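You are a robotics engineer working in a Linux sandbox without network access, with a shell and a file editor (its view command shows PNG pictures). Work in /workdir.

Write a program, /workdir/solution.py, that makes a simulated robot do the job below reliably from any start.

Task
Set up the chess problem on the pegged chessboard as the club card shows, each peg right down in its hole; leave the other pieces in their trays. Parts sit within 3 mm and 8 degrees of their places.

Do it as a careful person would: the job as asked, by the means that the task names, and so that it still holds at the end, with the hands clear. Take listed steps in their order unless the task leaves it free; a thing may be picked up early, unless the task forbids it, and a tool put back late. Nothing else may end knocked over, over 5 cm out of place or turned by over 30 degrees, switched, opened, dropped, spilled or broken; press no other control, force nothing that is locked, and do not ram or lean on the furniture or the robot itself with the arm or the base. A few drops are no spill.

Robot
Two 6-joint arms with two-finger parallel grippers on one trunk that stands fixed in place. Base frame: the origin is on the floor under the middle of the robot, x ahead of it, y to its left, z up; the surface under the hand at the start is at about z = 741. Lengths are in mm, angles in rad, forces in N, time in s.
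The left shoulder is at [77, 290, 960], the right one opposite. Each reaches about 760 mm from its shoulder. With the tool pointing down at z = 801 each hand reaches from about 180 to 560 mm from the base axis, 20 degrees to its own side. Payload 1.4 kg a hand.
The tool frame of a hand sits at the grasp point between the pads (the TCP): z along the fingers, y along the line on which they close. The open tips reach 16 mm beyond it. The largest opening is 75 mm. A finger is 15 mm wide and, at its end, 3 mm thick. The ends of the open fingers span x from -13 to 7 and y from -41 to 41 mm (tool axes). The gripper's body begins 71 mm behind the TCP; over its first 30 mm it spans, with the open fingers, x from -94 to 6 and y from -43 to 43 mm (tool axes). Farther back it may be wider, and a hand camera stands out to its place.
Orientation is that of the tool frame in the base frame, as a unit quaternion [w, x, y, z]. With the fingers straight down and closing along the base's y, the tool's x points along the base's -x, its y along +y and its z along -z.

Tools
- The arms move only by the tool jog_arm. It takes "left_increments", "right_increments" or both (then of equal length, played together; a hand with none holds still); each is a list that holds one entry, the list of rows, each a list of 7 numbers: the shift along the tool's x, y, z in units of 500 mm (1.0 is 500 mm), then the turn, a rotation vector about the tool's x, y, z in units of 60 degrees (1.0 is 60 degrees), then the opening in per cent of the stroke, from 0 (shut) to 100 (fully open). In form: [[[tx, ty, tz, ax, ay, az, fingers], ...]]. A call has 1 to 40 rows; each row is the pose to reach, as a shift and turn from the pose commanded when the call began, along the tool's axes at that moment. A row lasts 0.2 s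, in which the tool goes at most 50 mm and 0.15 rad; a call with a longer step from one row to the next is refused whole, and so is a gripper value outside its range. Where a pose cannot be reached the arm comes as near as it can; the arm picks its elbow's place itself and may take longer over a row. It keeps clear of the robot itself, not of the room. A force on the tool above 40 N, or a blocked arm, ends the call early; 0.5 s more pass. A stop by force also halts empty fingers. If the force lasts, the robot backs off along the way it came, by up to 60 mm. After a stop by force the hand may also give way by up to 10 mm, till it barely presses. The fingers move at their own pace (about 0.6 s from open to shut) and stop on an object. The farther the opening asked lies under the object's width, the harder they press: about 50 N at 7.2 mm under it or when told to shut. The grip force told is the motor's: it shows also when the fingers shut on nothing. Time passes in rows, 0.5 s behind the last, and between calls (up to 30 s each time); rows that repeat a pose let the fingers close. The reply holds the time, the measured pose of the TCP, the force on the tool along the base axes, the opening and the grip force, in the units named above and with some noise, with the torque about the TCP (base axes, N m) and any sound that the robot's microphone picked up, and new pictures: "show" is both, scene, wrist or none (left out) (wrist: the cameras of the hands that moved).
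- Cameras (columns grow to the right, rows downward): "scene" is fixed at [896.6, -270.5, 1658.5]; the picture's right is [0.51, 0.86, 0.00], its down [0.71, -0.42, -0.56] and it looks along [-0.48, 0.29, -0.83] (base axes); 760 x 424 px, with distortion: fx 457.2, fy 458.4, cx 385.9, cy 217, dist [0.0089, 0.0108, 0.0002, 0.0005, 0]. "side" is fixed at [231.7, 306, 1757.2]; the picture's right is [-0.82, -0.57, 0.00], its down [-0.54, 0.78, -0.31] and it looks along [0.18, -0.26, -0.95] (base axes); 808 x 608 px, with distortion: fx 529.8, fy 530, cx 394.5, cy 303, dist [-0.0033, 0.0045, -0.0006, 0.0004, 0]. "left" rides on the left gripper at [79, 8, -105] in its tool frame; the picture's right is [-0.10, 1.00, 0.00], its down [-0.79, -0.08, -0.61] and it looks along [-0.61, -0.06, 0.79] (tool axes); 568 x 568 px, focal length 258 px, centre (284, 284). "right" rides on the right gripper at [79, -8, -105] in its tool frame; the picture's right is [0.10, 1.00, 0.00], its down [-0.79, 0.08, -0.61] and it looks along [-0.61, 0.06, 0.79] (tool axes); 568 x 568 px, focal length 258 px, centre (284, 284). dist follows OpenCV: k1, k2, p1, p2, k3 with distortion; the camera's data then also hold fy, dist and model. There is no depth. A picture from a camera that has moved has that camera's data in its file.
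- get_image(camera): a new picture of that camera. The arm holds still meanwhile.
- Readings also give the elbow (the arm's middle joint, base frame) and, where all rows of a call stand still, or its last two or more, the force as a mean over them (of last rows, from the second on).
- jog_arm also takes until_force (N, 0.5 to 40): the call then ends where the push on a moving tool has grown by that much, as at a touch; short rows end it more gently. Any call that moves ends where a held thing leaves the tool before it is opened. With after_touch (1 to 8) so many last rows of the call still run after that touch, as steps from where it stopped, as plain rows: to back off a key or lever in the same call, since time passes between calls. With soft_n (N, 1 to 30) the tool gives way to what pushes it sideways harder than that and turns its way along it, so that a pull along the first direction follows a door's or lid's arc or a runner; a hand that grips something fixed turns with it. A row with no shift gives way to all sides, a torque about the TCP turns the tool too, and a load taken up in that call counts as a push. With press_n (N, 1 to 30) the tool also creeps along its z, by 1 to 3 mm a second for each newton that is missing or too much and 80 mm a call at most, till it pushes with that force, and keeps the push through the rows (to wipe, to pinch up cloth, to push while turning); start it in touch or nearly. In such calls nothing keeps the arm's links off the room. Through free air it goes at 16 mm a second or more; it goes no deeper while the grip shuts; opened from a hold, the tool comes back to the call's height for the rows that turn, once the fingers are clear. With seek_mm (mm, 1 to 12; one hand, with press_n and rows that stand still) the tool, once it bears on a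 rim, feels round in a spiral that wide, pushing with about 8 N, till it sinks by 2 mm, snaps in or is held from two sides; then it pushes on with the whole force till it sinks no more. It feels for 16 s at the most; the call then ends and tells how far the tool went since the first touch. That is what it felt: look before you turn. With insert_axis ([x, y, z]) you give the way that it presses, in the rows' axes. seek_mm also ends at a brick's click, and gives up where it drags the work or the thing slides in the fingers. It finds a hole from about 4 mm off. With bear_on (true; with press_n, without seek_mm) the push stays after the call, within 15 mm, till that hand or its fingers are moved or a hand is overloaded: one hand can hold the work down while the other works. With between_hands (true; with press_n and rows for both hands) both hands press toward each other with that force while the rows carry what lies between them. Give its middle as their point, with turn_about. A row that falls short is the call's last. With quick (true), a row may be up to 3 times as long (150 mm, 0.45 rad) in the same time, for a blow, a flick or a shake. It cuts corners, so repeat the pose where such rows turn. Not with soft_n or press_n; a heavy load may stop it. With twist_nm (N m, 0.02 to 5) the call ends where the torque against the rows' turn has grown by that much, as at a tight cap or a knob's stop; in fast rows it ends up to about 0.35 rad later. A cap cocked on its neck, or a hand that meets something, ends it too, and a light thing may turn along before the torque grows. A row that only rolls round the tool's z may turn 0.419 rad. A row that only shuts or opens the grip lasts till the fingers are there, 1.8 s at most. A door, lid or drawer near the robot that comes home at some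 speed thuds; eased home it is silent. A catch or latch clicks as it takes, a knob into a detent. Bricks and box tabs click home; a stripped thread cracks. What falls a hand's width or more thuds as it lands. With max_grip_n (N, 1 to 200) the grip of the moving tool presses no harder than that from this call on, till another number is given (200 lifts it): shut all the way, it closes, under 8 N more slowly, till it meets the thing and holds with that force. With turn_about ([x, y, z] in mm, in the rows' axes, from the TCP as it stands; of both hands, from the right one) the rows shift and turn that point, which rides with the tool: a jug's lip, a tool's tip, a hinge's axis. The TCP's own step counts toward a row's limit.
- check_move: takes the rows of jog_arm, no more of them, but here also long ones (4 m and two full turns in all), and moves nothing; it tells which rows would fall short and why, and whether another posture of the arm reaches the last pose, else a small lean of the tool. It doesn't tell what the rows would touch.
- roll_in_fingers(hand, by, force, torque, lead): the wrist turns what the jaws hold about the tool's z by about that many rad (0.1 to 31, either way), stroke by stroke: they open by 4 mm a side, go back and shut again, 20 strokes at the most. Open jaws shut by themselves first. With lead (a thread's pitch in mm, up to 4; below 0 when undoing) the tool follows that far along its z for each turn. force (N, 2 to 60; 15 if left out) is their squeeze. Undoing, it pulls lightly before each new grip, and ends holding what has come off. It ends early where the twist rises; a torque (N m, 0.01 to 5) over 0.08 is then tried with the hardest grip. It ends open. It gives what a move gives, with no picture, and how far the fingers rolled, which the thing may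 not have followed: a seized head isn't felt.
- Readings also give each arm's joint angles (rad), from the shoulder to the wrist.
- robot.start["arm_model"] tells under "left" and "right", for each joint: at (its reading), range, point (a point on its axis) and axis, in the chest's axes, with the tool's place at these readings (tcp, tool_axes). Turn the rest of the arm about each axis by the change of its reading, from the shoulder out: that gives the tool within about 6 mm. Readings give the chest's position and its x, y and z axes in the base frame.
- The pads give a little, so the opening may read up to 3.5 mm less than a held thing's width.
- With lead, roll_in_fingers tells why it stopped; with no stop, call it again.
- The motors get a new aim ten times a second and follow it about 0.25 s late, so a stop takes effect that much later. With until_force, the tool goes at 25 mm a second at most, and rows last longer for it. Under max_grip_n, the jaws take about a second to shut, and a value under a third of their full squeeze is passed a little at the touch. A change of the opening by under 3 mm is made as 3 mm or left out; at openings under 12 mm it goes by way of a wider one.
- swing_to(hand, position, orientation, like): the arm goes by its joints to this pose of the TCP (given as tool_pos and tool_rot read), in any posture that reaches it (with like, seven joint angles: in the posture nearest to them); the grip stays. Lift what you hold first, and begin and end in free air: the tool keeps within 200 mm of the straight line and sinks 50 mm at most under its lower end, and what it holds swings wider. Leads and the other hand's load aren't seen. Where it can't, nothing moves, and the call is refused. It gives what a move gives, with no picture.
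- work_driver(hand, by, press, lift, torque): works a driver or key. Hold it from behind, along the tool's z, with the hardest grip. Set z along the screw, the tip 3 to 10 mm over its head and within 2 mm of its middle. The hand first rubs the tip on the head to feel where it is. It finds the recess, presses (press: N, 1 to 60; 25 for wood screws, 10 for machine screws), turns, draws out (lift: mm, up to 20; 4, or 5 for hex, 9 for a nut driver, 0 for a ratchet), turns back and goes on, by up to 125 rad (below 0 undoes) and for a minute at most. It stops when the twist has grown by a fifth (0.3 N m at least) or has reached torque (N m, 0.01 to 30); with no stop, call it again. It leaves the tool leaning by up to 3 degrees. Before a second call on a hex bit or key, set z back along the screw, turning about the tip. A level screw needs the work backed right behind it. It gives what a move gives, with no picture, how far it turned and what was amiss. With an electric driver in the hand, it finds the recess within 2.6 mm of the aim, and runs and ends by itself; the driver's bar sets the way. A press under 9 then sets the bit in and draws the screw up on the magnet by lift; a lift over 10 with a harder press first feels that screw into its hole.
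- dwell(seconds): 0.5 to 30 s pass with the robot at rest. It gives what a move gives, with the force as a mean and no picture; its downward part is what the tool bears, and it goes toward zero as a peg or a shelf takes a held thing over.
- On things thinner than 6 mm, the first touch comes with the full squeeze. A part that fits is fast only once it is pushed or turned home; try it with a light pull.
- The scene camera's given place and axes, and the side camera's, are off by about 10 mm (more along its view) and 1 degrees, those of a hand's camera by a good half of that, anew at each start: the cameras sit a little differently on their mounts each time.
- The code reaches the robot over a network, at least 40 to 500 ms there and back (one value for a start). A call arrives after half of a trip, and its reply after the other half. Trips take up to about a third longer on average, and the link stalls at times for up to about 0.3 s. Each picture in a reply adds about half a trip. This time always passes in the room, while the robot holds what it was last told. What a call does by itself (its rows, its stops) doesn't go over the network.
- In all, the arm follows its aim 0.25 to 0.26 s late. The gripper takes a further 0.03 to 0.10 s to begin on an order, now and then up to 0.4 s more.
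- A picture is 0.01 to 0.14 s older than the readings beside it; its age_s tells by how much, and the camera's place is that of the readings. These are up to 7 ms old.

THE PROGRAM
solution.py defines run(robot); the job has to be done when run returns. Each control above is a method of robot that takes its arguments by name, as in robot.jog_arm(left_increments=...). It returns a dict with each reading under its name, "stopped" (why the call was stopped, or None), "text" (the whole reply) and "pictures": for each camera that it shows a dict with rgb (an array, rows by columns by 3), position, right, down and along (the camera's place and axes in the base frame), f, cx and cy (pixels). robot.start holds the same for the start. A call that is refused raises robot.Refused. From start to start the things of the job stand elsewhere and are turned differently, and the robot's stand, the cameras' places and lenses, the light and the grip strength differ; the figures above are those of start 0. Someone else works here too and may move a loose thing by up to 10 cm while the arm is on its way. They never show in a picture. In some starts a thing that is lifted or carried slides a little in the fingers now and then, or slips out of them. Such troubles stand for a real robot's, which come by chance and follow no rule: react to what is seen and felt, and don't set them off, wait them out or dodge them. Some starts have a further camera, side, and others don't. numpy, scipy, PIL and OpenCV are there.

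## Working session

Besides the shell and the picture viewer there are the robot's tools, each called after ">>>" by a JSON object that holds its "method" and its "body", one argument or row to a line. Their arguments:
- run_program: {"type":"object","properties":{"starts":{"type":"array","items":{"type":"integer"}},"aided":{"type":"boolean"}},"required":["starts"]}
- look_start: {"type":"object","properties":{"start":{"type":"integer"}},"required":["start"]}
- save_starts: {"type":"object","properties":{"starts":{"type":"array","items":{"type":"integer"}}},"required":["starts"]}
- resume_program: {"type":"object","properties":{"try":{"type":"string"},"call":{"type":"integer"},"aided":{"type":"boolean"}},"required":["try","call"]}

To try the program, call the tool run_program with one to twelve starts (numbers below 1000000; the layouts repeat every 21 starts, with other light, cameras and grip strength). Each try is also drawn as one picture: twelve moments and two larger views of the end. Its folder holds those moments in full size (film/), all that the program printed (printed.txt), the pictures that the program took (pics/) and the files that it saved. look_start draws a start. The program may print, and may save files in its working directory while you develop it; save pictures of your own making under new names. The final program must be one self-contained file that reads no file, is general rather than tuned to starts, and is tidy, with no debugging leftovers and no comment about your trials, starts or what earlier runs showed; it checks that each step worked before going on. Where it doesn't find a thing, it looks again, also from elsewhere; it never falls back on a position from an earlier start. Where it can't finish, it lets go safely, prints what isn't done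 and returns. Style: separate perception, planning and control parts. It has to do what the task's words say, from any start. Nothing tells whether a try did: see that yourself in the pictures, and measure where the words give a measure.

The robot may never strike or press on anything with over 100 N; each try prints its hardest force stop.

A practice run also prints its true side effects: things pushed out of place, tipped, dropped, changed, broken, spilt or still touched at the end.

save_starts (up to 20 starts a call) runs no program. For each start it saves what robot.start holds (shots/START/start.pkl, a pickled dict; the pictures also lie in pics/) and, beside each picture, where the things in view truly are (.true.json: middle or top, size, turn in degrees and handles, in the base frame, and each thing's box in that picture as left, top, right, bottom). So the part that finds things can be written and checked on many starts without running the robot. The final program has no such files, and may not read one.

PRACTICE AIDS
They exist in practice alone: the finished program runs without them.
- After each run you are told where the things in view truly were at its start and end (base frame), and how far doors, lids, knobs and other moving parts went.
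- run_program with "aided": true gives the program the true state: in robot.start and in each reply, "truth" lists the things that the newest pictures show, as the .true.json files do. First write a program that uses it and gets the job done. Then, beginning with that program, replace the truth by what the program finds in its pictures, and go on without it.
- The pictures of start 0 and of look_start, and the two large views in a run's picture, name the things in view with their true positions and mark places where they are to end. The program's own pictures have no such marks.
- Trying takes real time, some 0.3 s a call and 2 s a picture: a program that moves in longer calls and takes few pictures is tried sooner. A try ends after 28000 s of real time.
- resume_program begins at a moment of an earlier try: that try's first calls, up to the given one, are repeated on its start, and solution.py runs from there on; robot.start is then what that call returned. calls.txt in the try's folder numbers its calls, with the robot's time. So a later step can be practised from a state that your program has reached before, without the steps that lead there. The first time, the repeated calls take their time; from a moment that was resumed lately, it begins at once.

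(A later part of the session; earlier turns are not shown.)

```bash
cd /workdir; cat src/m_handling.py
```

```text
# ======================================================================================
# Control: handling a piece.
# ======================================================================================

class Handler:
    """Handles one piece with one hand. At a hole, the other hand's camera helps."""

    FIRM_GRIP, LOOSE_GRIP = 34.0, 6.0

    def __init__(self, crew, piece, hold):
        self.crew, self.scene, self.piece, self.hold = crew, crew.scene, piece, hold
        self.hand, self.arm = hold.hand, crew.arms[hold.hand]
        self.goal = piece.frame @ hold.tool  # The tool pose that is being worked toward.
        self.grip = None  # While the piece is held: the piece as it lies in the tool's frame.

    def _aim_at_piece(self, least_agreement=Tracker.GOOD_FIT):
        """Looks at the resting piece; returns the tool pose for the hold."""
        view = self.crew.look(self.hand, self.piece.middle)
        spot = self.piece.at(self.hold.height)
        seen, agreement = self.scene.sighted([view], self.piece, self.hold.height)
        if self.scene.lose_vanished([view], spot) or agreement < least_agreement:
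            raise Setback(f"things round the {self.piece} aren't where they were")
        return shifted(self.piece.frame @ self.hold.tool, seen.at(self.hold.height) - spot + (self.arm.tool - view.tool)[:3, 3])

    def _reach(self):
        """Brings the hand down to the hold in stages, looking at each; returns the way back up."""
        goal = self.goal
        up = unit(UP - goal[:3, 1] * goal[2, 1])
        top = out_of(self.piece.frame, self.piece.shape.corners)[:, 2].max()
        clear = up * (top + 11 - out_of(goal, FINGERTIP * UP)[2])
        self.crew.park(OTHER[self.hand])
        self.crew.travel(self.hand, shifted(goal, clear + 30 * up), self.hold.opening, 20.0)
        self.arm.glide(shifted(self._aim_at_piece(), clear))
        goal = self._aim_at_piece()
        self.arm.settle(goal[:3, 3] + clear - 3 * up, tolerance=(1.0, 1.0, 3.0))
        self.arm.nudge(goal[:3, 3] + up - self.arm.tool[:3, 3], 4.0)
        tolerance = np.array([1.2, 1.2, 2.0 if self.piece.upright else 0.9])
        blind = Room(self.scene, self.arm.eye, ignore=[self.piece]).hidden_share(goal, self.piece.core) > 0.6
        for tries, leniency in ((3, [0.3, 0.3, 0.3]), (2, [0.8, 0.8, 1.6]), (2, [2.0, 2.0, 3.0])):
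            self.arm.settle(goal[:3, 3], tolerance=tolerance, tries=tries)
            if not blind:
                goal = self._aim_at_piece(0.8 * Tracker.GOOD_FIT)
            if norm((goal[:3, 3] - self.arm.tool[:3, 3]) / (tolerance + leniency)) < 1:
                return clear
        raise Setback(f"the fingers don't get down to the {self.piece}")

    def shove(self, stroke):
        clear = self._reach()
        end = self.arm.tool[:3, 3] + stroke
        self.arm.nudge(stroke, 2.0)
        self.arm.nudge(max((end - self.arm.tool[:3, 3]) @ unit(stroke), 0) * unit(stroke), 2.0)
        self.arm.rise(clear[2] + 20)
        height = self.hold.height
        seen, agreement = self.scene.sighted([self.crew.look(self.hand, end)], self.piece, height)
        if agreement > Tracker.GOOD_FIT and norm(seen.at(height) - self.piece.at(height)) < 2.5:
            raise Setback(f"the shove hasn't moved the {self.piece}")

    def pick(self):
        self._reach()
        self.arm.set_fingers(0.0, max_grip_n=self.FIRM_GRIP)
        self.scene.pieces.remove(self.piece)
        grip = replace(self.piece, frame=inverse(self.hold.tool))
        turn = turn_of(aligning(grip.axis, grip.axis * [1, abs(grip.axis[1]) > 0.85, 1]))
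        self.grip = grip.moved(np.r_[0, 0, 0, turn], grip.at(self.hold.height))
        self._check_fingers()
        self.arm.rise(16, 4.0)
        self.arm.rise(14, 7.0)
        hidden_by_fingers = self.hold.height == ON_PEG and self.grip.axis[0] < 0
        if not hidden_by_fingers:
            self._measure([self.crew.look(self.hand, self.piece.middle)])

    @property
    def held(self):
        """The held piece, where it is now."""
        return replace(self.grip, frame=self.arm.tool @ self.grip.frame)

    def _check_fingers(self):
        if self.arm.shut_on_nothing:
            raise Setback(f"the {self.piece} isn't in the fingers")

    def _measure(self, views, doubt=1.0):
        """Measures how the piece lies in the fingers; the first view is this hand's."""
        self._check_fingers()
        held, axes = self.held, views[0].tool[:3, :3]
        off_middle, most = self.grip.at(self.hold.height)[1], 0.7 if held.shape.round else 3.0
        held.frame = shifted(held.frame, (np.clip(off_middle, -most, most) - off_middle) * axes[:, 1])
        seen, agreement = Tracker(self.scene, views, held).follow_held(held, held.at(self.hold.height), axes, doubt)
        if agreement < Tracker.GOOD_FIT:
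            raise Setback(f"the {self.piece} isn't seen in the fingers")
        self.grip = replace(seen, frame=inverse(self.arm.tool) @ seen.frame)

    def _carry(self, tool):
        self.crew.travel(self.hand, tool, margin=16.0, load=balls_of([self.grip]))
        self._check_fingers()

    def _let_go(self, opening):
        """Opens the fingers and takes them up, clear of the piece."""
        self.piece.frame, self.grip = self.held.frame, None
        self.scene.pieces.append(self.piece)
        self.arm.set_fingers(opening)
        self.arm.rise(42)

    def lay_down(self, *choices):
        """Lays the held piece down like one of some stops, from the first list that has a feasible one."""
        for stops in choices:
            tool = plan_laying(self.crew.room(self.hand), self.grip, self.arm.opening, stops)
            if tool is not None:
                break
        else:
            raise Setback(f"there is no way to lay the {self.piece} down")
        self.goal = tool
        self._carry(shifted(tool, 45 * UP))
        self.crew.look(self.hand, tool[:3, 3])
        self.arm.glide(shifted(tool, 3 * UP))
        self.arm.settle(tool[:3, 3], tolerance=(4.0, 4.0, 1.0), tries=3)
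        self._let_go(self.arm.opening + 12)

    def _plan_entry(self, hole, near=None):
        plan = plan_entry(Room(self.scene, self.arm.eye), self.grip, self.hold.height, self.arm.opening, hole, near)
        if plan is None:
            raise Setback(f"the {self.piece} can't be set in as it is held")
        self.goal = plan[0]
        return plan

    def _watch(self, hole):
        """Measures the held piece with both cameras; returns where its peg's tip is from the hole."""
        self._measure([self.crew.look(hand, hole) for hand in (self.hand, OTHER[self.hand])], 0.6)
        if self.crew.confused:
            raise Setback("the board isn't where it was")
        return self.held.at(0.0) - hole

    def _post_lookout(self, entry):
        """Brings the other camera to where it will see the peg go in."""
        lookout = best_lookout(self.crew.room(OTHER[self.hand]), replace(self.grip, frame=entry @ self.grip.frame),
                               (entry @ self.arm.eye.mount)[:3, 3], placed(entry, hand_balls(self.hand, self.arm.opening)))
        if lookout is None:
            raise Setback("the other camera has no sight of the hole")
        self.crew.travel(OTHER[self.hand], lookout)

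    def _come_over(self, hole):
        """Brings the peg over a hole and the other camera beside it; returns the opening to let go
        with. Where the piece turns out to lie otherwise in the fingers, the hand comes in anew."""
        entry, _ = self._plan_entry(hole)
        for _ in range(4):
            self.crew.park(OTHER[self.hand])
            self._carry(shifted(entry, 32 * UP))
            self._measure([self.crew.look(self.hand, hole)])
            entry, _ = self._plan_entry(hole, entry)
            if self.arm.turn_to(entry) > 14 * DEG:
                continue
            self.arm.glide(shifted(entry, 15 * UP))
            self._post_lookout(entry)
            self._watch(hole)
            entry, opening = self._plan_entry(hole, entry)
            if self.arm.turn_to(entry) < 14 * DEG:
                self.arm.glide(shifted(entry, 6 * UP), 4.0)
                return opening
        raise Setback(f"the {self.piece} doesn't stay put in the fingers")

    def _aim_tip(self, hole):
        """Brings the peg's tip just over the hole's middle."""
        for tolerance in (0.8, 0.9, 1.1, 1.3):
            tip = self.held.at(0.0) - hole
            if tip[2] < 4 < norm(tip[:2]):
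                self.arm.rise(7 - tip[2], 3.0)
            self.arm.settle(hole + 2.5 * UP, self.grip.at(0.0), (0.5, 0.5, 1.6))
            if norm(self._watch(hole)[:2]) < tolerance:
                break

    def _lower_tip(self, hole, depth):
        """Lowers the peg's tip to a depth in the hole, or till it is held up. Returns how deep it is
        seen in the hole, whose place then also tells how the piece leans."""
        travel = self.held.at(0.0)[2] - hole[2] + depth + 9
        while travel > 1 and not self.arm.resists(-UP):
            miss = hole - depth * UP - self.held.at(0.0)
            if miss[2] > -0.7:
                break
            sink = min(max(-miss[2], 1.0), 4.0, travel)
            self.arm.nudge(0.5 * level(miss).clip(-1.5, 1.5) - sink * UP, 2.0)
            travel -= sink
        tip = self._watch(hole)
        if tip[2] > -1.5 or norm(tip[:2]) > max(3.0, 0.5 - 0.8 * tip[2]):
            return 0.0
        self._peg_is_at(hole + tip[2] / 2 * UP)
        return -tip[2]

    def _peg_is_at(self, place):
        """Takes the piece to have swung in the fingers so that its axis runs through a place."""
        pivot = self.grip.at(self.hold.height)
        swing = aligning(self.grip.axis, pivot - into(self.arm.tool, place))
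        self.grip = self.grip.moved(np.r_[0, 0, 0, turn_of(swing)], pivot)

    def _stand_up(self, hole, depth):
        """With the peg's tip in the hole, leads the piece upright; it swings in the loosened grip."""
        self.arm.set_fingers(0.0, max_grip_n=self.LOOSE_GRIP)
        pivot, tip = self.grip.at(self.hold.height), hole - np.clip(depth - 1, 3.5, 6) * UP
        for axis in (unit(self.held.axis + UP), UP):
            self.arm.settle(tip + self.hold.height * axis, pivot, (1.5, 1.5, 2.0), 3)
        self._peg_is_at(tip)

    def _enter(self, hole):
        """Sets the peg's tip into the hole, stands the piece up and lowers it; tells if it is in."""
        self._aim_tip(hole)
        for upright in np.array([5, 5.5, 7]) * DEG:
            lean = angle_between(self.held.axis, UP)
            depth = self._lower_tip(hole, np.interp(lean / DEG, [5, 10, 25], [6.5, 5.0, 3.5]))
            if not depth:
                break
            if angle_between(self.held.axis, UP) < upright:
                return self._lower_tip(hole, PEG_LENGTH) > 6
            self._stand_up(hole, depth)
        return False

    def _back_out(self, hole):
        """Lifts the peg clear of the board, takes a firm grip again and measures the piece."""
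        self.arm.rise(5 + max(hole[2] - self.held.at(0.0)[2], 0), 3.0)
        self.arm.set_fingers(0.0, max_grip_n=self.FIRM_GRIP)
        self._watch(hole)

    def set_in(self, hole):
        """Sets the held piece right down in a hole, lets go and checks that it sits there."""
        opening, planned = self._come_over(hole), self.grip
        for misses in itertools.count(1):
            if self._enter(hole):
                break
            self._back_out(hole)
            if misses == 6:
                raise Setback(f"the peg of the {self.piece} doesn't go in")
            if misses == 3:
                self.scene.failed_poses.append(self.goal)
            if misses == 3 or angle_between(self.grip.axis, planned.axis) > 10 * DEG:
                opening, planned = self._come_over(hole), self.grip
        self._let_go(opening)
        if not self.scene.check_seat([self.crew.look(hand, hole) for hand in HANDS], self.piece, hole):
            raise Setback(f"the {self.piece} isn't seen sitting in its hole")

    def recover(self, stops):
        """After a setback: gets the hand clear and lays down what it still holds."""
        for _ in range(3):
            self.scene.failed_poses.append(self.goal)
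            if self.grip is not None and self.arm.shut_on_nothing:
                self.piece.frame, self.grip = self.held.frame, None
                self.scene.lose(self.piece)
            try:
                if self.arm.tool[2, 3] < TABLE + OVER_ANY_PIECE:
                    self.arm.rise(25)
                self.crew.park(OTHER[self.hand])
                if self.grip is not None:
                    self.lay_down(stops)
                return
            except Setback as setback:
                print(f"Trying another way out, as {setback}.")
        if self.grip is not None:
            self._put_down_here()

    def _put_down_here(self):
        """Lowers the held piece to just above whatever is beneath it, and lets go."""
        drops = np.arange(0, 400, 2.0)
        balls = np.vstack([hand_balls(self.hand, self.arm.opening + 8), balls_of([self.grip])])
        gaps = self.crew.room(self.hand).gap(shifted(self.arm.tool, -np.outer(drops, UP)), balls)
        self.arm.nudge(-drops[np.argmax(gaps < 2)] * UP, 6.0)
        self._let_go(self.arm.opening + 8)
```

```bash
cd /workdir; grep -v "^#" runs/028_start106/printed.txt | head -30; ls runs/028_start106 | head; cat dev/n.sh; cat dev/trace.py | head -80
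```

```text
Looking again, as the black king isn't found.
The problem is set up.
stock h8: T ! H h7: H e8: H g7: H h6: T H d5: T H g2: H g1: T H inspect cpu 373
calls.txt
film
film.png
log.pk
notes.txt
pics
printed.txt
solution.py
state_182.pk
state_191.pk
#!/bin/bash
# n.sh run first last : notes between calls
awk -v a=$2 -v b=$3 '{n=substr($1,2,length($1)-2)+0; if(n>=a&&n<=b)print}' /workdir/runs/$1/notes.txt | sed 's/  */ /g; s/\[ /[/g; s/ \]/]/g; s/| truth//' | cut -c1-${4:-230}
PROBLEM={'g1':('white','king'),'d5':('white','queen'),'h6':('white','knight'),'g2':('white','pawn'),'h8':('black','king'),'e8':('black','rook'),'g7':('black','pawn'),'h7':('black','pawn')}
CUR={};STAT=[]
def _wrap(cls,name,before=None,after=None):
    f=getattr(cls,name)
    def g(s,*a,**k):
        if before:before(s,*a,**k)
        r=f(s,*a,**k)
        try:
            if after:after(s,r,*a,**k)
        except Exception:note('DEV ERROR',_tb.format_exc()[-300:])
        return r
    setattr(cls,name,g)
def _tr(p):
    ts=[t for k,t in TRUTH.items() if k.startswith(f'{p.colour} pegged {p.shape.kind}')]
    if not ts or 'pegged chessboard' not in TRUTH:return ''
    S=CUR['job'].scene;t=min(ts,key=lambda t:norm(to_world(S,t['centre'])-p.middle))
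    return f"| truth d{p.middle-to_world(S,t['centre'])} tilt {t['tilt']} @{t['call']}"
def _pd(p): return f"{p} {p.middle} tilt {angle_between(p.axis,UP)/DEG:.0f} head {bearing(p.axis)/DEG:.0f} {_tr(p)}"
def _td(T): return f"{T[:3,3]} tilt {-np.arcsin(T[2,0])/DEG:.0f} head {bearing(-T[:3,0])/DEG:.0f} roll {np.arcsin(T[2,1])/DEG:.0f}"
def _tag(t):
    def f(s,*a,**k):TAG[0]=t
    return f
def _loc0(s,v,lm):CUR['T']=v.tool
def _loc(s,r,v,lm):
    d=twist_between(CUR['T'],v.tool)
    if not r or norm(d[:3])>5:note('   locate',v.hand[0],TAG[0],r,d*[1,1,1,57,57,57])
_wrap(Eye,'locate',_loc0,_loc)
def _fol(s,r,piece,pivot,axes,spreads):
    record('fit',views=[v.n for v in s.free],piece=(*piece.name,r[0].frame),prior=piece.frame,pivot=pivot,axes=axes,spreads=spreads,agree=r[1],others=[(*p.name,p.frame) for p in s.scene.pieces]);CUR.setdefault('ag',[]).append(f'{r[1]:.2f}')
_wrap(Tracker,'follow',None,_fol)
def _ag():return '/'.join(CUR.pop('ag',[]))
_wrap(Handler,'_aim_at_piece',_tag('aim'),lambda s,r,*a:note('  aim',_ag(),'shift',r[:3,3]-(s.piece.frame@s.hold.tool)[:3,3],'togo',r[:3,3]-s.arm.tool[:3,3],'lead',s.arm.command[:3,3]-s.arm.reading[:3,3]))
def _m0(s,*a,**k):CUR['g']=s.grip
def _m(s,r,*a,**k):
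    g=CUR['g'];h=s.hold.height;note('  held',_ag(),'open',s.arm.opening,'pivot',s.grip.at(h),'gamma %.0f out %.0f'%(np.arctan2(-s.grip.axis[0],-s.grip.axis[2])/DEG,s.grip.axis[1]/DEG),'dtip',s.grip.at(0)-g.at(0),'tilt %.0f'%(angle_between(s.held.axis,UP)/DEG),('tip %s'%(s.held.at(0)-CUR['hole'])) if TAG[0]=='set' else '',_tr(s.held))
_wrap(Handler,'_measure',_m0,_m)
def _si(s,hole):TAG[0]='set';CUR['hole']=hole
_wrap(Handler,'set_in',_si,lambda s,r,h:note('  seated',_ag(),_pd(s.piece)))
_wrap(Handler,'_come_over',None,lambda s,r,h:note('  over',_td(s.arm.tool)))
_wrap(Handler,'_enter',None,lambda s,r,h:r or (note('  ENTER FAILED'),STAT.append('miss')))
_wrap(Handler,'_stand_up',lambda s,*a:note('  stand up'))
_wrap(Handler,'lay_down',_tag('lay'),lambda s,r,*a:note('  laid',_pd(s.piece)))
_wrap(Handler,'recover',lambda s,*a:note('  RECOVER',_ag(),_sys.exc_info()[1]))
_wrap(Crew,'examine',_tag('examine'));_wrap(Crew,'survey',_tag('survey'))
_wrap(Crew,'find_furniture',_tag('over'),lambda s,r,n:record('scene',board=s.scene.board.frame,trays=[t.frame for t in s.scene.trays]))
def _cr(s,r,c):
    F={q:s._figure(np.mean(p,0)) for q,p in s.patches.items() if p};note('card',len(F),r==PROBLEM,'%.2f'%min([f[1] for f in F.values()]+[9]))
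    if r and r!=PROBLEM:STAT.append('WRONG CARD')
_wrap(Card,'read',None,_cr);_wrap(Crew,'read_card',_tag('card'))
_wrap(Scene,'lose',lambda s,p:note('  LOSE',TAG[0],_pd(p)))
def _s0(s,views,spots,*a,**k):
    CUR['known']=list(s.pieces)
    if s.lost:record('search',views=[v.n for v in views],spots=spots,pieces=[(*p.name,p.frame) for p in s.pieces],lost=[(*p.name,p.frame) for p in s.lost])
_wrap(Scene,'search',_s0,lambda s,r,*a,**k:[note('  found',_pd(p)) for p in s.pieces if p not in CUR['known']])
def _h0(s,router,plan):
    p=router.piece;T=p.frame@plan.hold.tool;k='S' if isinstance(plan,Shove) else 'H' if plan.stop.upright else 'T';STAT.append(k+'p'*bool(plan.hold.height==ON_PEG))
    note(' PLAN',k,_pd(p),f'risk {plan.risk:.1f}',plan.hold.hand,'s',plan.hold.height,f'open {plan.hold.opening:.0f}',_td(T),f'skew {np.arcsin(T[:3,1]@p.axis)/DEG:.0f}','pad',into(T,p.at(plan.hold.height)),'to',plan.stroke if k=='S' else plan.stop.middle)
_wrap(Job,'_handle',_h0)
import sys as _sys
def _a0(s,sq):
    note('ADVANCE',sq,s.steps[sq],'surprises',s.crew.surprises,f'cpu {_time.process_time()-CUR["t0"]:.0f}');flush_views()
    if s.steps[sq]==0:STAT.append(sq+':')
    snapshot(s.crew,str(_N[0]),problem=s.scene.problem,failed=s.scene.failed_poses,steps=dict(s.steps),lost=[(*p.name,p.frame) for p in s.scene.lost])
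    if STAT.count('!')>=LIMIT:raise RuntimeError('too many setbacks')
_wrap(Job,'_advance',_a0)
def _sb(s,msg):Exception.__init__(s,msg);note('SETBACK',msg);STAT.append('!')
Setback.__init__=_sb
_wrap(Job,'__init__',lambda s,r:CUR.update(job=s))
LIMIT=12;RESUME=None
_wrap(Crew,'inspect_board',_tag('inspect'),lambda s,r:(note('inspected',_ag()),STAT.append('inspect')))
_wrap(Job,'take_stock',lambda s:(note('STOCK',s.crew.surprises),STAT.append('stock')))
_run=run
def run(robot):
    robot=Proxy(robot);CUR['t0']=_time.process_time();del STAT[:]
    try:
        if RESUME:
            job=CUR['job']=Job.__new__(Job);job.crew,x=restore(robot,RESUME);job.crew.surprises=0;job.scene=job.crew.scene;job.scene.problem=x['problem'];job.scene.failed_poses=x.get('failed',[]);job.steps=x['steps'];job.scene.lost=[Piece(a,SHAPES[k],f) for a,k,f in x['lost']]
            print(job.work(),job.open_squares());job.clear_hands()
        else:_run(robot)
    except Exception: print(_tb.format_exc()[-150:]);note(_tb.format_exc())
```

```bash
cd /workdir; cat src/l_crew.py src/k_arm.py src/g_scene.py
```

```text
# ======================================================================================
# Control: looking around.
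# ======================================================================================

class Crew:
    """Both arms in their scene: moves them through free air and has them look at things."""

    def __init__(self, robot):
        self.scene = Scene()
        self.arms = {hand: Arm(robot, hand) for hand in HANDS}
        self.surprises = 0  # How often the board or a tray wasn't seen where it was expected.

    @property
    def confused(self):
        return self.surprises >= 4

    def room(self, hand):
        return Room(self.scene, self.arms[hand].eye, self.arms[OTHER[hand]].tool)

    def travel(self, hand, tool, opening=FULL_OPENING, margin=25.0, load=None):
        """Takes a hand to a pose through free air, with an opening or with a load."""
        arm = self.arms[hand]
        if load is None:
            balls = hand_balls(hand, arm.opening, opening)
        else:
            balls = np.vstack([hand_balls(hand, arm.opening), load])
        room = self.room(hand)
        for share in (1.0, 0.55):
            way = plan_way(room, arm.tool, room.within_reach(tool), balls, share * margin)
            if way is not None:
                break
        else:
            raise Setback(f"there is no free way for the {hand} arm")
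        if load is None:
            if arm.aim != opening and way[0, 2, 3] > arm.tool[2, 3] + margin / 2:
                arm.follow(way[:1], 15.0)
            arm.aim = opening
        arm.follow(way)

    def park(self, hand):
        """Takes an empty hand out of the way; where that is blocked, it first edges into the open."""
        arm, place = self.arms[hand], parked(self.scene, hand)
        for tries_left in (3, 2, 1, 0):
            try:
                if norm(arm.tool[:3, 3] - place[:3, 3]) > 40:
                    self.travel(hand, place)
                return
            except Setback:
                if not tries_left:
                    raise
                arm.nudge(way_out(self.room(hand), arm.tool, hand_balls(hand, arm.opening)), 6.0)

    def hand_for(self, spot):
        """The hand that is nearer to a spot; the other one makes way."""
        hand = min(HANDS, key=lambda hand: norm(spot - shoulder(hand)))
        self.park(OTHER[hand])
        return hand

    def look(self, hand, point):
        """A new view whose pose is corrected by the landmarks near a point."""
        arm, other = self.arms[hand], self.arms[OTHER[hand]]
        view = arm.look()
        view.block(placed(other.tool, hand_balls(other.hand, other.opening), 2.0))
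        expected, landmarks = view.tool, self.scene.landmarks_near(point)
        arm.eye.locate(view, landmarks)
        self.surprises += is_missing(view, landmarks[0]) or norm((view.tool - expected)[:3, 3]) > 18
        return view

    def look_at(self, hand, target, distance, turn, elevation):
        """A view of a target, from a direction turned aside from the arm's own."""
        heading = bearing(target - shoulder(hand)) + turn
        tool = best_viewpoint(self.room(hand), target, distance, heading, elevation, self.arms[hand].tool)
        if tool is None:
            raise Setback(f"the {hand} arm has no place to look from")
        self.travel(hand, tool)
        return self.look(hand, target)

    def _get_bearings(self, hand, least):
        """Looks over the table, at least so many times, till the camera's mount and the board are found."""
        arm, views = self.arms[hand], []
        self.park(OTHER[hand])
        for tool in overviews(hand):
            self.travel(hand, tool)
            views.append(arm.look())
            mount = measure_mount(views) if len(views) >= least else None
            if mount is None:
                continue
            arm.eye.mount = mount
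            for view in views:
                view.mount = mount
            seen = [frame for frame in map(Board.search, views) if frame is not None]
            if len(seen) >= 2:
                self.scene.board = self.scene.board or Board(set_level(seen[-1]))
                return [view for view in views if arm.eye.locate_afresh(view, self.scene.board)]
        raise Setback(f"the {hand} camera doesn't find the board")

    def find_furniture(self, looks):
        """Finds the board and the trays, with all that was known of them and of the arms' errors forgotten."""
        self.scene.forget()
        for arm in self.arms.values():
            arm.eye.errors = ArmErrors(arm.hand)
        views = [view for hand in HANDS for view in self._get_bearings(hand, looks)]
        self.scene.trays = Tray.search(views, self.scene.board)
        if len(self.scene.trays) < 2:
            raise Setback("a tray isn't found")

    def check_tray(self, tray):
        """Measures where a tray stands beside the board, as a slight push moves it."""
        hand, views = self.hand_for(tray.frame[:3, 3]), []
        for tool in overviews(hand)[1:3]:
            self.travel(hand, tool)
            views.append(self.arms[hand].look())
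        views = [view for view in views if self.arms[hand].eye.locate(view, [self.scene.board])]
        self.surprises += not self.scene.refit_tray(views, tray)

    def read_card(self):
        """Looks at the card from one place after another till its diagram is clear."""
        card = Card(self.scene.board)
        for number, (distance, turn, hand) in enumerate(itertools.product((390, 460), (0, 14, -14), HANDS[::-1])):
            self.park(OTHER[hand])
            card.take_in(self.look_at(hand, card.middle + 50 * EY, distance, turn * DEG, 28 * DEG))
            problem = card.read(1.25 - 0.02 * number) if number else None
            if problem:
                return problem
        raise Setback("the card can't be read")

    def survey(self, frame, turn):
        """Finds the pieces round a frame's origin, looking from directions turned aside both ways."""
        hand = self.hand_for(frame[:3, 3])
        corners = out_of(frame, rectangle(np.array([0, -15]), np.array([50, 55]), RACK_TOP))
        views = [self.look_at(hand, corner, 275, side * turn, 60 * DEG) for side in (-1, 1) for corner in corners[::-side]]
        spots = out_of(frame, lattice(np.arange(-215, 216, 3), np.arange(-230, 165, 3)))
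        self.scene.search([view for view in views if view.located], spots, afresh=True)

    def examine(self, piece, turns=(-42, 42), radius=120):
        """Has a close look at a piece's place: measures the piece, checks its neighbours and
        searches there for what is lost."""
        spot = level(piece.middle) + (TABLE + 20) * UP
        hand = self.hand_for(spot)
        views = [self.look_at(hand, spot, 230, turn * DEG, 58 * DEG) for turn in turns]
        if not any(view.located for view in views):
            self.surprises += 1
            raise Setback(f"nothing round the {piece} is where it was")
        self.scene.lose_vanished(views, spot)
        if piece in self.scene.pieces:
            self.scene.refit(views, piece)
        spots = lattice(*[np.arange(-radius, radius + 1, 3)] * 2)
        self.scene.search(views, spot + spots[norm(spots) < radius])

    def inspect_board(self):
        """Looks over the board and gives up each piece that isn't right down in its hole any more."""
        middle, views = out_of(self.scene.board.frame, BOARD_TOP * UP), []
        for hand in HANDS:
            self.park(OTHER[hand])
            views += [self.look_at(hand, middle + [ahead, 50 * SIDE[hand], 0], 240, turn * SIDE[hand] * DEG, 45 * DEG)
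                      for ahead, turn in ((-60, 30), (60, 30), (60, -35), (-60, -35))]
        for hole, piece in itertools.product(map(self.scene.board.hole, SQUARES), list(self.scene.pieces)):
            if piece.sits_in(hole):
                showing = [view for view in views if view.shows(piece.at([PEG_LENGTH, piece.shape.length])).all()]
                showing.sort(key=lambda view: norm(view.eye - hole) / norm(level(unit(view.eye - hole))))
                self.scene.check_seat(showing[:3] or views, piece, hole)
# ======================================================================================
# Control: one arm.
# ======================================================================================

class Setback(Exception):
    """A step didn't work; the scene has to be looked at again."""


class Arm:
    """Moves a hand to true poses, closing the loop on its readings, and takes its pictures."""

    MOST_PUSH = 10.0

    def __init__(self, robot, hand):
        self.robot, self.hand = robot, hand
        self._take_in(robot.start)
        self.command, self.aim = self.reading, FULL_OPENING
        picture = (robot.start if hand in robot.start["pictures"] else robot.get_image(camera=hand))["pictures"][hand]
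        self.eye = Eye(hand, picture, self.reading)

    def _take_in(self, reply):
        joints = np.delete(np.array(reply[f"{self.hand}_joint angles"], float), 2)
        self.reading = pose(tool_at(self.hand, joints)[:3, :3], reply[f"{self.hand}_tool_pos"])
        self.opening = float(reply[f"{self.hand}_grip_width"])
        self.force = np.array(reply.get(f"{self.hand}_mean force", reply[f"{self.hand}_contact_force"]), float)

    @property
    def tool(self):
        return self.eye.errors.true_pose(self.reading)

    @property
    def shut_on_nothing(self):
        return self.opening < 2

    def turn_to(self, tool):
        return norm(twist_between(self.tool, tool)[3:])

    def resists(self, way):
        """Tells if something pushes back against a direction by more than the joints' friction does."""
        return -self.force @ unit(way) > self.MOST_PUSH

    def _play(self, commands, **options):
        """Runs through commanded poses, a row each; returns the last reply."""
        for begin in range(0, len(commands), 40):
            batch = unstretched(self.hand, np.array(commands[begin:begin + 40]))
            steps = inverse(self.command) @ batch
            rows = np.c_[steps[:, :3, 3] / 500, turn_of(steps) / (60 * DEG),
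                         np.full(len(steps), np.clip(100 * self.aim / FULL_OPENING, 0, 100))]
            try:
                reply = self.robot.jog_arm(**{f"{self.hand}_increments": [rows.tolist()]}, **options)
            except self.robot.Refused as refusal:
                raise Setback(f"the {self.hand} arm refused a move: {refusal}") from None
            self._take_in(reply)
            self.command = batch[-1]
            if reply["stopped"] or "would meet" in reply["text"] or norm(self.command[:3, 3] - self.reading[:3, 3]) > 40:
                self._take_in(self.robot.dwell(seconds=1.0))
                self.command = self.reading
                raise Setback(f"the {self.hand} arm stopped short ({reply['stopped'] or 'out of reach'})")
        return reply

    def follow(self, tools, step=30.0):
        """Goes through true tool poses, at most a step (mm) a row."""
        sag = np.clip(self.command[2, 3] - self.reading[2, 3], 0, 15) * UP
        fine = [self.command]
        for reading in self.eye.errors.reading_for(np.array(tools)):
            fine.extend(straight(fine[-1], shifted(reading, sag), step / 5, 0.025))
        commands = [self.command]
        for here, following in zip(fine, fine[1:]):
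            twist = twist_between(commands[-1], following)
            if norm(twist[:3]) > step or norm(twist[3:]) > 0.125:
                commands.append(here)
        self._play(commands[1:] + fine[-1:] * 3)

    def nudge(self, shift, step=3.0, turn=(0, 0, 0)):
        """Shifts and turns the commanded pose, which keeps its lead over sag and friction."""
        commands = list(straight(self.command, twisted(self.command, np.r_[shift, turn]), step, 0.05))
        self._play(commands + commands[-1:])

    def rise(self, height, step=5.0):
        """Goes straight up, after giving up any push downward."""
        self.nudge((height + max(self.reading[2, 3] - self.command[2, 3], 0)) * UP, step)

    def glide(self, tool, step=6.0):
        """Goes straight to a true pose nearby."""
        twist = twist_between(self.reading, self.eye.errors.reading_for(tool))
        self.nudge(twist[:3], step, twist[3:] * (norm(twist[3:]) > 1.0 * DEG))

    def settle(self, place, point=(0, 0, 0), tolerance=(0.7, 0.7, 1.5), tries=5):
        """Brings a point of the tool to a true place against sag and friction, but no farther down
        than onto what lies beneath."""
        landed = False
        for _ in range(tries):
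            if self.resists(-UP) and not landed:
                landed = True
                self.rise(0)
            miss = place - out_of(self.tool, point)
            if landed:
                miss[2] = max(miss[2], 0)
            if norm(miss / tolerance) < 1:
                break
            self.nudge(0.9 * miss * (np.abs(miss) > 0.4 * np.array(tolerance)))

    def set_fingers(self, opening, **options):
        self.aim = opening
        self._play([self.command] * 3, **options)

    def look(self):
        reply = self.robot.get_image(camera=self.hand)
        view = self.eye.view(reply["pictures"][self.hand], self.opening)
        self.reading = view.reading
        return view
# ======================================================================================
# Perception: all that is known of the table.
# ======================================================================================

class Eye:
    """A hand's camera: turns its pictures into views and learns where the hand truly is."""

    def __init__(self, hand, picture, reading):
        self.hand, self.errors = hand, ArmErrors(hand)
        self.mount = self.given_mount = inverse(reading) @ self._given_pose(picture)

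    @staticmethod
    def _given_pose(picture):
        axes = np.array([picture[name] for name in ("right", "down", "along")]).T
        return pose(rotation(turn_of(axes)), picture["position"])

    def view(self, picture, opening):
        reading = self._given_pose(picture) @ inverse(self.given_mount)
        return View(picture, self.hand, reading, opening, self.errors.true_pose(reading), self.mount)

    def locate(self, view, landmarks):
        """Corrects the view's pose by landmarks and learns from it; tells if that worked."""
        found = register(view, landmarks, self.errors.doubt(view.reading))
        if found is not None:
            self.errors.learn(view.reading, *found)
        return found is not None

    def locate_afresh(self, view, board):
        """The same by a search for the board, however far off the view's pose is."""
        seen = Board.search(view)
        if seen is not None:
            view.tool = board.frame @ inverse(seen) @ view.tool
        return seen is not None and self.locate(view, [board])


class Scene:
    def __init__(self):
        self.problem = {}  # For each square of the card, its piece's colour and kind.
        self.forget()

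    def forget(self):
        self.board, self.trays, self.pieces = None, [], []
        self.lost = []  # Pieces that are no longer where they were last seen.
        self.failed_poses = []  # Tool poses at which something went wrong.

    def marks(self):
        """Points of board and trays by which a camera finds its place."""
        return np.vstack([landmark.marks for landmark in [self.board] + self.trays])

    def landmarks_near(self, point):
        """The two nearest of board and trays."""
        landmarks = self.trays + [self.board] * (self.board is not None)
        return sorted(landmarks, key=lambda landmark: norm(level(landmark.frame[:3, 3] - point)))[:2]

    def solids(self, of_tray):
        """The frames of board and trays, each with the boxes that it is made of."""
        boards = [(self.board.frame, [BOARD_BOX])] if self.board else []
        return boards + [(tray.frame, of_tray) for tray in self.trays]

    def ground_gap(self, points, stretch=1.0):
        """How far points lie from the table, the board and the trays; below zero inside them.
        Heights count by a stretch more than level distances."""
        gap = stretch * (points[..., 2] - TABLE)
        for frame, boxes in self.solids(SOLID_TRAY):
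            local = into(frame, points)
            near = (np.abs(local[..., 0]) < 190) & (np.abs(local[..., 1]) < 205) & (local[..., 2] < 100)
            (x, y, z), least = local[near].T.copy(), gap[near]
            for low, high in boxes if len(least) else ():
                beyond = np.array([np.maximum(low[0] - x, x - high[0]), np.maximum(low[1] - y, y - high[1]),
                                   stretch * (z - high[2])])
                least = np.minimum(least, np.sqrt(np.sum(np.maximum(beyond, 0)**2, 0)) + np.minimum(beyond.max(0), 0))
            gap[near] = least
        return gap

    def hides(self, eye, points):
        """Which points lie behind or in the board or a tray."""
        hidden = np.zeros(len(points), bool)
        for frame, boxes in self.solids(SEEN_TRAY):
            local = into(frame, points)
            if len(points) and np.abs(local[0]).max() < 230:
                low, high = np.swapaxes(boxes, 0, 1)[:, :, None]
                hidden |= behind_box(into(frame, eye), local, low + 0.4, high - 0.4).any(0)
        return hidden

    def is_seated(self, piece):
        return any(piece.sits_in(self.board.hole(square)) for square in SQUARES)

    def lose(self, piece):
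        if piece in self.pieces:
            self.pieces.remove(piece)
        self.lost.append(piece)

    def refit_tray(self, views, tray):
        """Measures a tray anew and takes the pieces in it to have gone with it; tells if it was seen."""
        seen = Tray(tray.frame)
        if not views or seen.fit(views) < 0.45:
            return False
        for piece in self.pieces + self.lost:
            if tray.gap(piece.middle) < 0:
                piece.frame = seen.frame @ inverse(tray.frame) @ piece.frame
        tray.frame = seen.frame
        return True

    def sighted(self, views, piece, height=PEG_LENGTH):
        """A resting piece as the views show it, and the share of its outline that lies on edges."""
        return Tracker(self, views, piece).follow(piece, piece.at(height), np.eye(3), Tracker.AT_REST)

    def lose_vanished(self, views, spot):
        """Gives up the loose pieces round a spot whose places the views show empty; tells if any."""
        vanished = []
        for piece in self.pieces:
            if norm(piece.middle - spot) < 190 and not self.is_seated(piece):
                core, others, votes = piece.core, balls_of(set(self.pieces) - {piece}), []
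                for view in views:
                    in_sight = (view.shows(core) & (norm(core - view.eye) > 70) & ~self.hides(view.eye, core - 2 * UP)
                                & ~behind_balls(view.eye, core, others))
                    votes.extend(sample(evidence_in(view, self)[piece.colour], view.project(core[in_sight])))
                if len(votes) > 6 and np.mean(votes) < -0.45 and self.sighted(views, piece)[1] < 0.42:
                    vanished.append(piece)
        for piece in vanished:
            self.lose(piece)
        return bool(vanished)

    def refit(self, views, piece):
        """Measures a piece anew, or gives it up if no piece of its kind is there."""
        study = Study(self, views, piece.colour, [other for other in self.pieces if other is not piece])
        seen = study.identify(piece, 1.12)
        if seen is None or seen.name != piece.name:
            self.lose(piece)
        else:
            vars(piece).update(vars(seen))

    def check_seat(self, views, piece, hole):
        """Tells if a piece sits right down in a hole; if not, it is given up."""
        home = standing_in(piece, hole)
        seen, agreement = Tracker(self, views, home).follow(home, hole, np.eye(3), Tracker.IN_HOLE)
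        if agreement < Tracker.GOOD_FIT or not seen.sits_in(hole):
            self.lose(piece)
            return False
        piece.frame = standing_in(seen, hole).frame
        return True

    def search(self, views, spots, afresh=False):
        """Searches some spots of the table for the lost pieces, or what else is in their places;
        or, afresh, for all loose pieces."""
        places = [lost.middle for lost in self.lost]
        for colour in COLOURS:
            known = [piece for piece in self.pieces if not afresh or piece.colour != colour or self.is_seated(piece)]
            shapes = [shape for shape in SHAPES.values()
                      if afresh or any(piece.name == (colour, shape.kind) for piece in self.lost)]
            for piece in Study(self, views, colour, known).search(spots, shapes) if shapes else ():
                former = [lost for lost in self.lost if lost.name == piece.name]
                if former:
                    self.lost.remove(min(former, key=lambda lost: norm(lost.middle - piece.middle)))
                if former or afresh or any(norm(place - piece.middle) < 30 for place in places):
                    self.pieces = [other for other in self.pieces if piece.gap(other.core).min() > 0] + [piece]
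```

```bash
cd /workdir/dev; ./n.sh 028_start106 60 200 200 | head -70
```

```text
[62] found black pawn [509.3 -202.1 764.8] tilt 0 head -141  d[-1.2 -0.5 -1.2] tilt 0 @62
[62] found black knight [568.3 -362.8 770.6] tilt 1 head 3  d[0.2 -0.5 -2.4] tilt 0 @62
[62] found black pawn [485.7 -420.8 764.7] tilt 0 head 154  d[0.3 -1.1 -1.3] tilt 0 @62
[62] found black queen [495.3 -307.2 776.9] tilt 0 head -9  d[0.3 -0.5 -1.1] tilt 0 @62
[62] found black king [655.5 -331.1 753.1] tilt 94 head -10  d[0.5 0.8 -0.9] tilt 93 @62
[62] found black rook [498.6 -366.9 768.8] tilt 0 head 12  d[0.4 -0.3 -2.2] tilt 0 @62
[62] ADVANCE h8 0 surprises 0 cpu 45
[70] PLAN T black king [655.3 -331.6 753.6] tilt 93 head -11  d[0.3 0.5 -0.4] tilt 93 @70 risk 4.9 right s 41 open 38 [656.6 -333.3 766.6] tilt 35 head 4 roll 1 skew -15 pad [3.4 0. 13.9] to [338.1 -5
[72] aim 0.68 shift [1.2 0.1 -0.7] togo [3.3 2.4 -57.6] lead [0.4 -0.3 -1.9]
[74] aim 0.72 shift [1.3 -0.1 -0.4] togo [-0.7 1.3 -23.3] lead [0. 0.4 -2.5]
[77] locate r aim False [0. 0. 0. 0. 0. 0.]
[77] aim 0.74 shift [1.9 -0.6 -0.1] togo [0.8 -0.9 -0.6] lead [0.9 -0.7 -1.]
[81] held 0.80/0.81 open 14.0 pivot [2.6 0.2 15.7] gamma 127 out -3 dtip [-0.2 2.1 2.6] tilt 92  d[2.9 0.7 -1.7] tilt 93 @81
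[87] laid black king [337.6 -51. 748.9] tilt 93 head 90  d[-3.5 3. -1.1] tilt 93 @87
[87] ADVANCE h8 1 surprises 0 cpu 68
[91] LOSE examine black king [337.6 -51. 748.9] tilt 93 head 90  d[-3.5 3. -1.1] tilt 93 @91
[91] ADVANCE h8 2 surprises 0 cpu 70
[132] found black pawn [509.2 -202.5 765.2] tilt 0 head 168  d[-1.2 -0.8 -0.8] tilt 0 @132
[148] found white queen [479.4 209.6 757.] tilt 96 head 110  d[1.5 0.1 0.] tilt 97 @148
[148] found white king [386.7 282.2 756.9] tilt 86 head -177  d[1.2 0.1 -0.1] tilt 86 @148
[148] found white rook [455.3 392.4 770.6] tilt 0 head 166  d[0.4 -0.1 -0.4] tilt 0 @148
[148] found white pawn [399.7 388.3 765.3] tilt 0 head 53  d[0.7 0.2 -0.7] tilt 0 @148
[165] found black knight [568.7 -363.1 770.5] tilt 1 head -11  d[0.5 -0.7 -2.5] tilt 0 @165
[165] found black pawn [509.5 -202.1 764.7] tilt 0 head -130  d[-1. -0.4 -1.3] tilt 0 @165
[165] found black pawn [485.8 -421. 764.9] tilt 0 head -172  d[0.3 -1.2 -1.1] tilt 0 @165
[165] found black queen [495.3 -307.4 776.9] tilt 0 head -28  d[0.4 -0.6 -1.1] tilt 0 @165
[165] found black rook [498.8 -367.3 768.7] tilt 1 head -27  d[0.6 -0.5 -2.3] tilt 0 @165
[182] found white rook [455. 392.3 769.9] tilt 0 head -4  d[0. -0.1 -1.1] tilt 0 @182
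[182] found white bishop [524.9 396.3 773.5] tilt 1 head 36  d[0. 0.5 -1.5] tilt 0 @182
[182] found white queen [479.2 209.6 757.2] tilt 97 head 109  d[1.3 0. 0.2] tilt 97 @182
[182] found white king [386.3 282.1 756.9] tilt 86 head -176  d[0.8 -0. -0.1] tilt 86 @182
[182] found white pawn [399.2 388.1 765.2] tilt 0 head 6  d[0.3 -0. -0.8] tilt 0 @182
[182] found white knight [585.6 363.2 752.8] tilt 97 head -86  d[-0.5 1.1 -1.2] tilt 97 @182
[182] SETBACK the black king isn't found
[182] ADVANCE h8 7 surprises 0 cpu 159
[191] found black king [340.8 -54.4 749.2] tilt 93 head 90  d[-0.4 -0.4 -0.8] tilt 93 @191
[191] ADVANCE h8 8 surprises 0 cpu 163
[195] PLAN H black king [340.5 -54.6 749.6] tilt 93 head 90  d[-0.6 -0.6 -0.4] tilt 93 @195 risk 2.0 right s 54 open 32 [340.5 -33.4 762.] tilt -25 head 90 roll -0 skew -0 pad [-4. 0. 12.9] to [668.6 
[197] aim 0.61 shift [-0.3 0.1 -0.1] togo [-1.2 -0.6 -54.6] lead [-0. -1.7 -0.1]
[199] aim 0.62 shift [-0.1 0.1 -0.2] togo [0.5 1.5 -26.7] lead [0.5 -0.8 -1.4]
```

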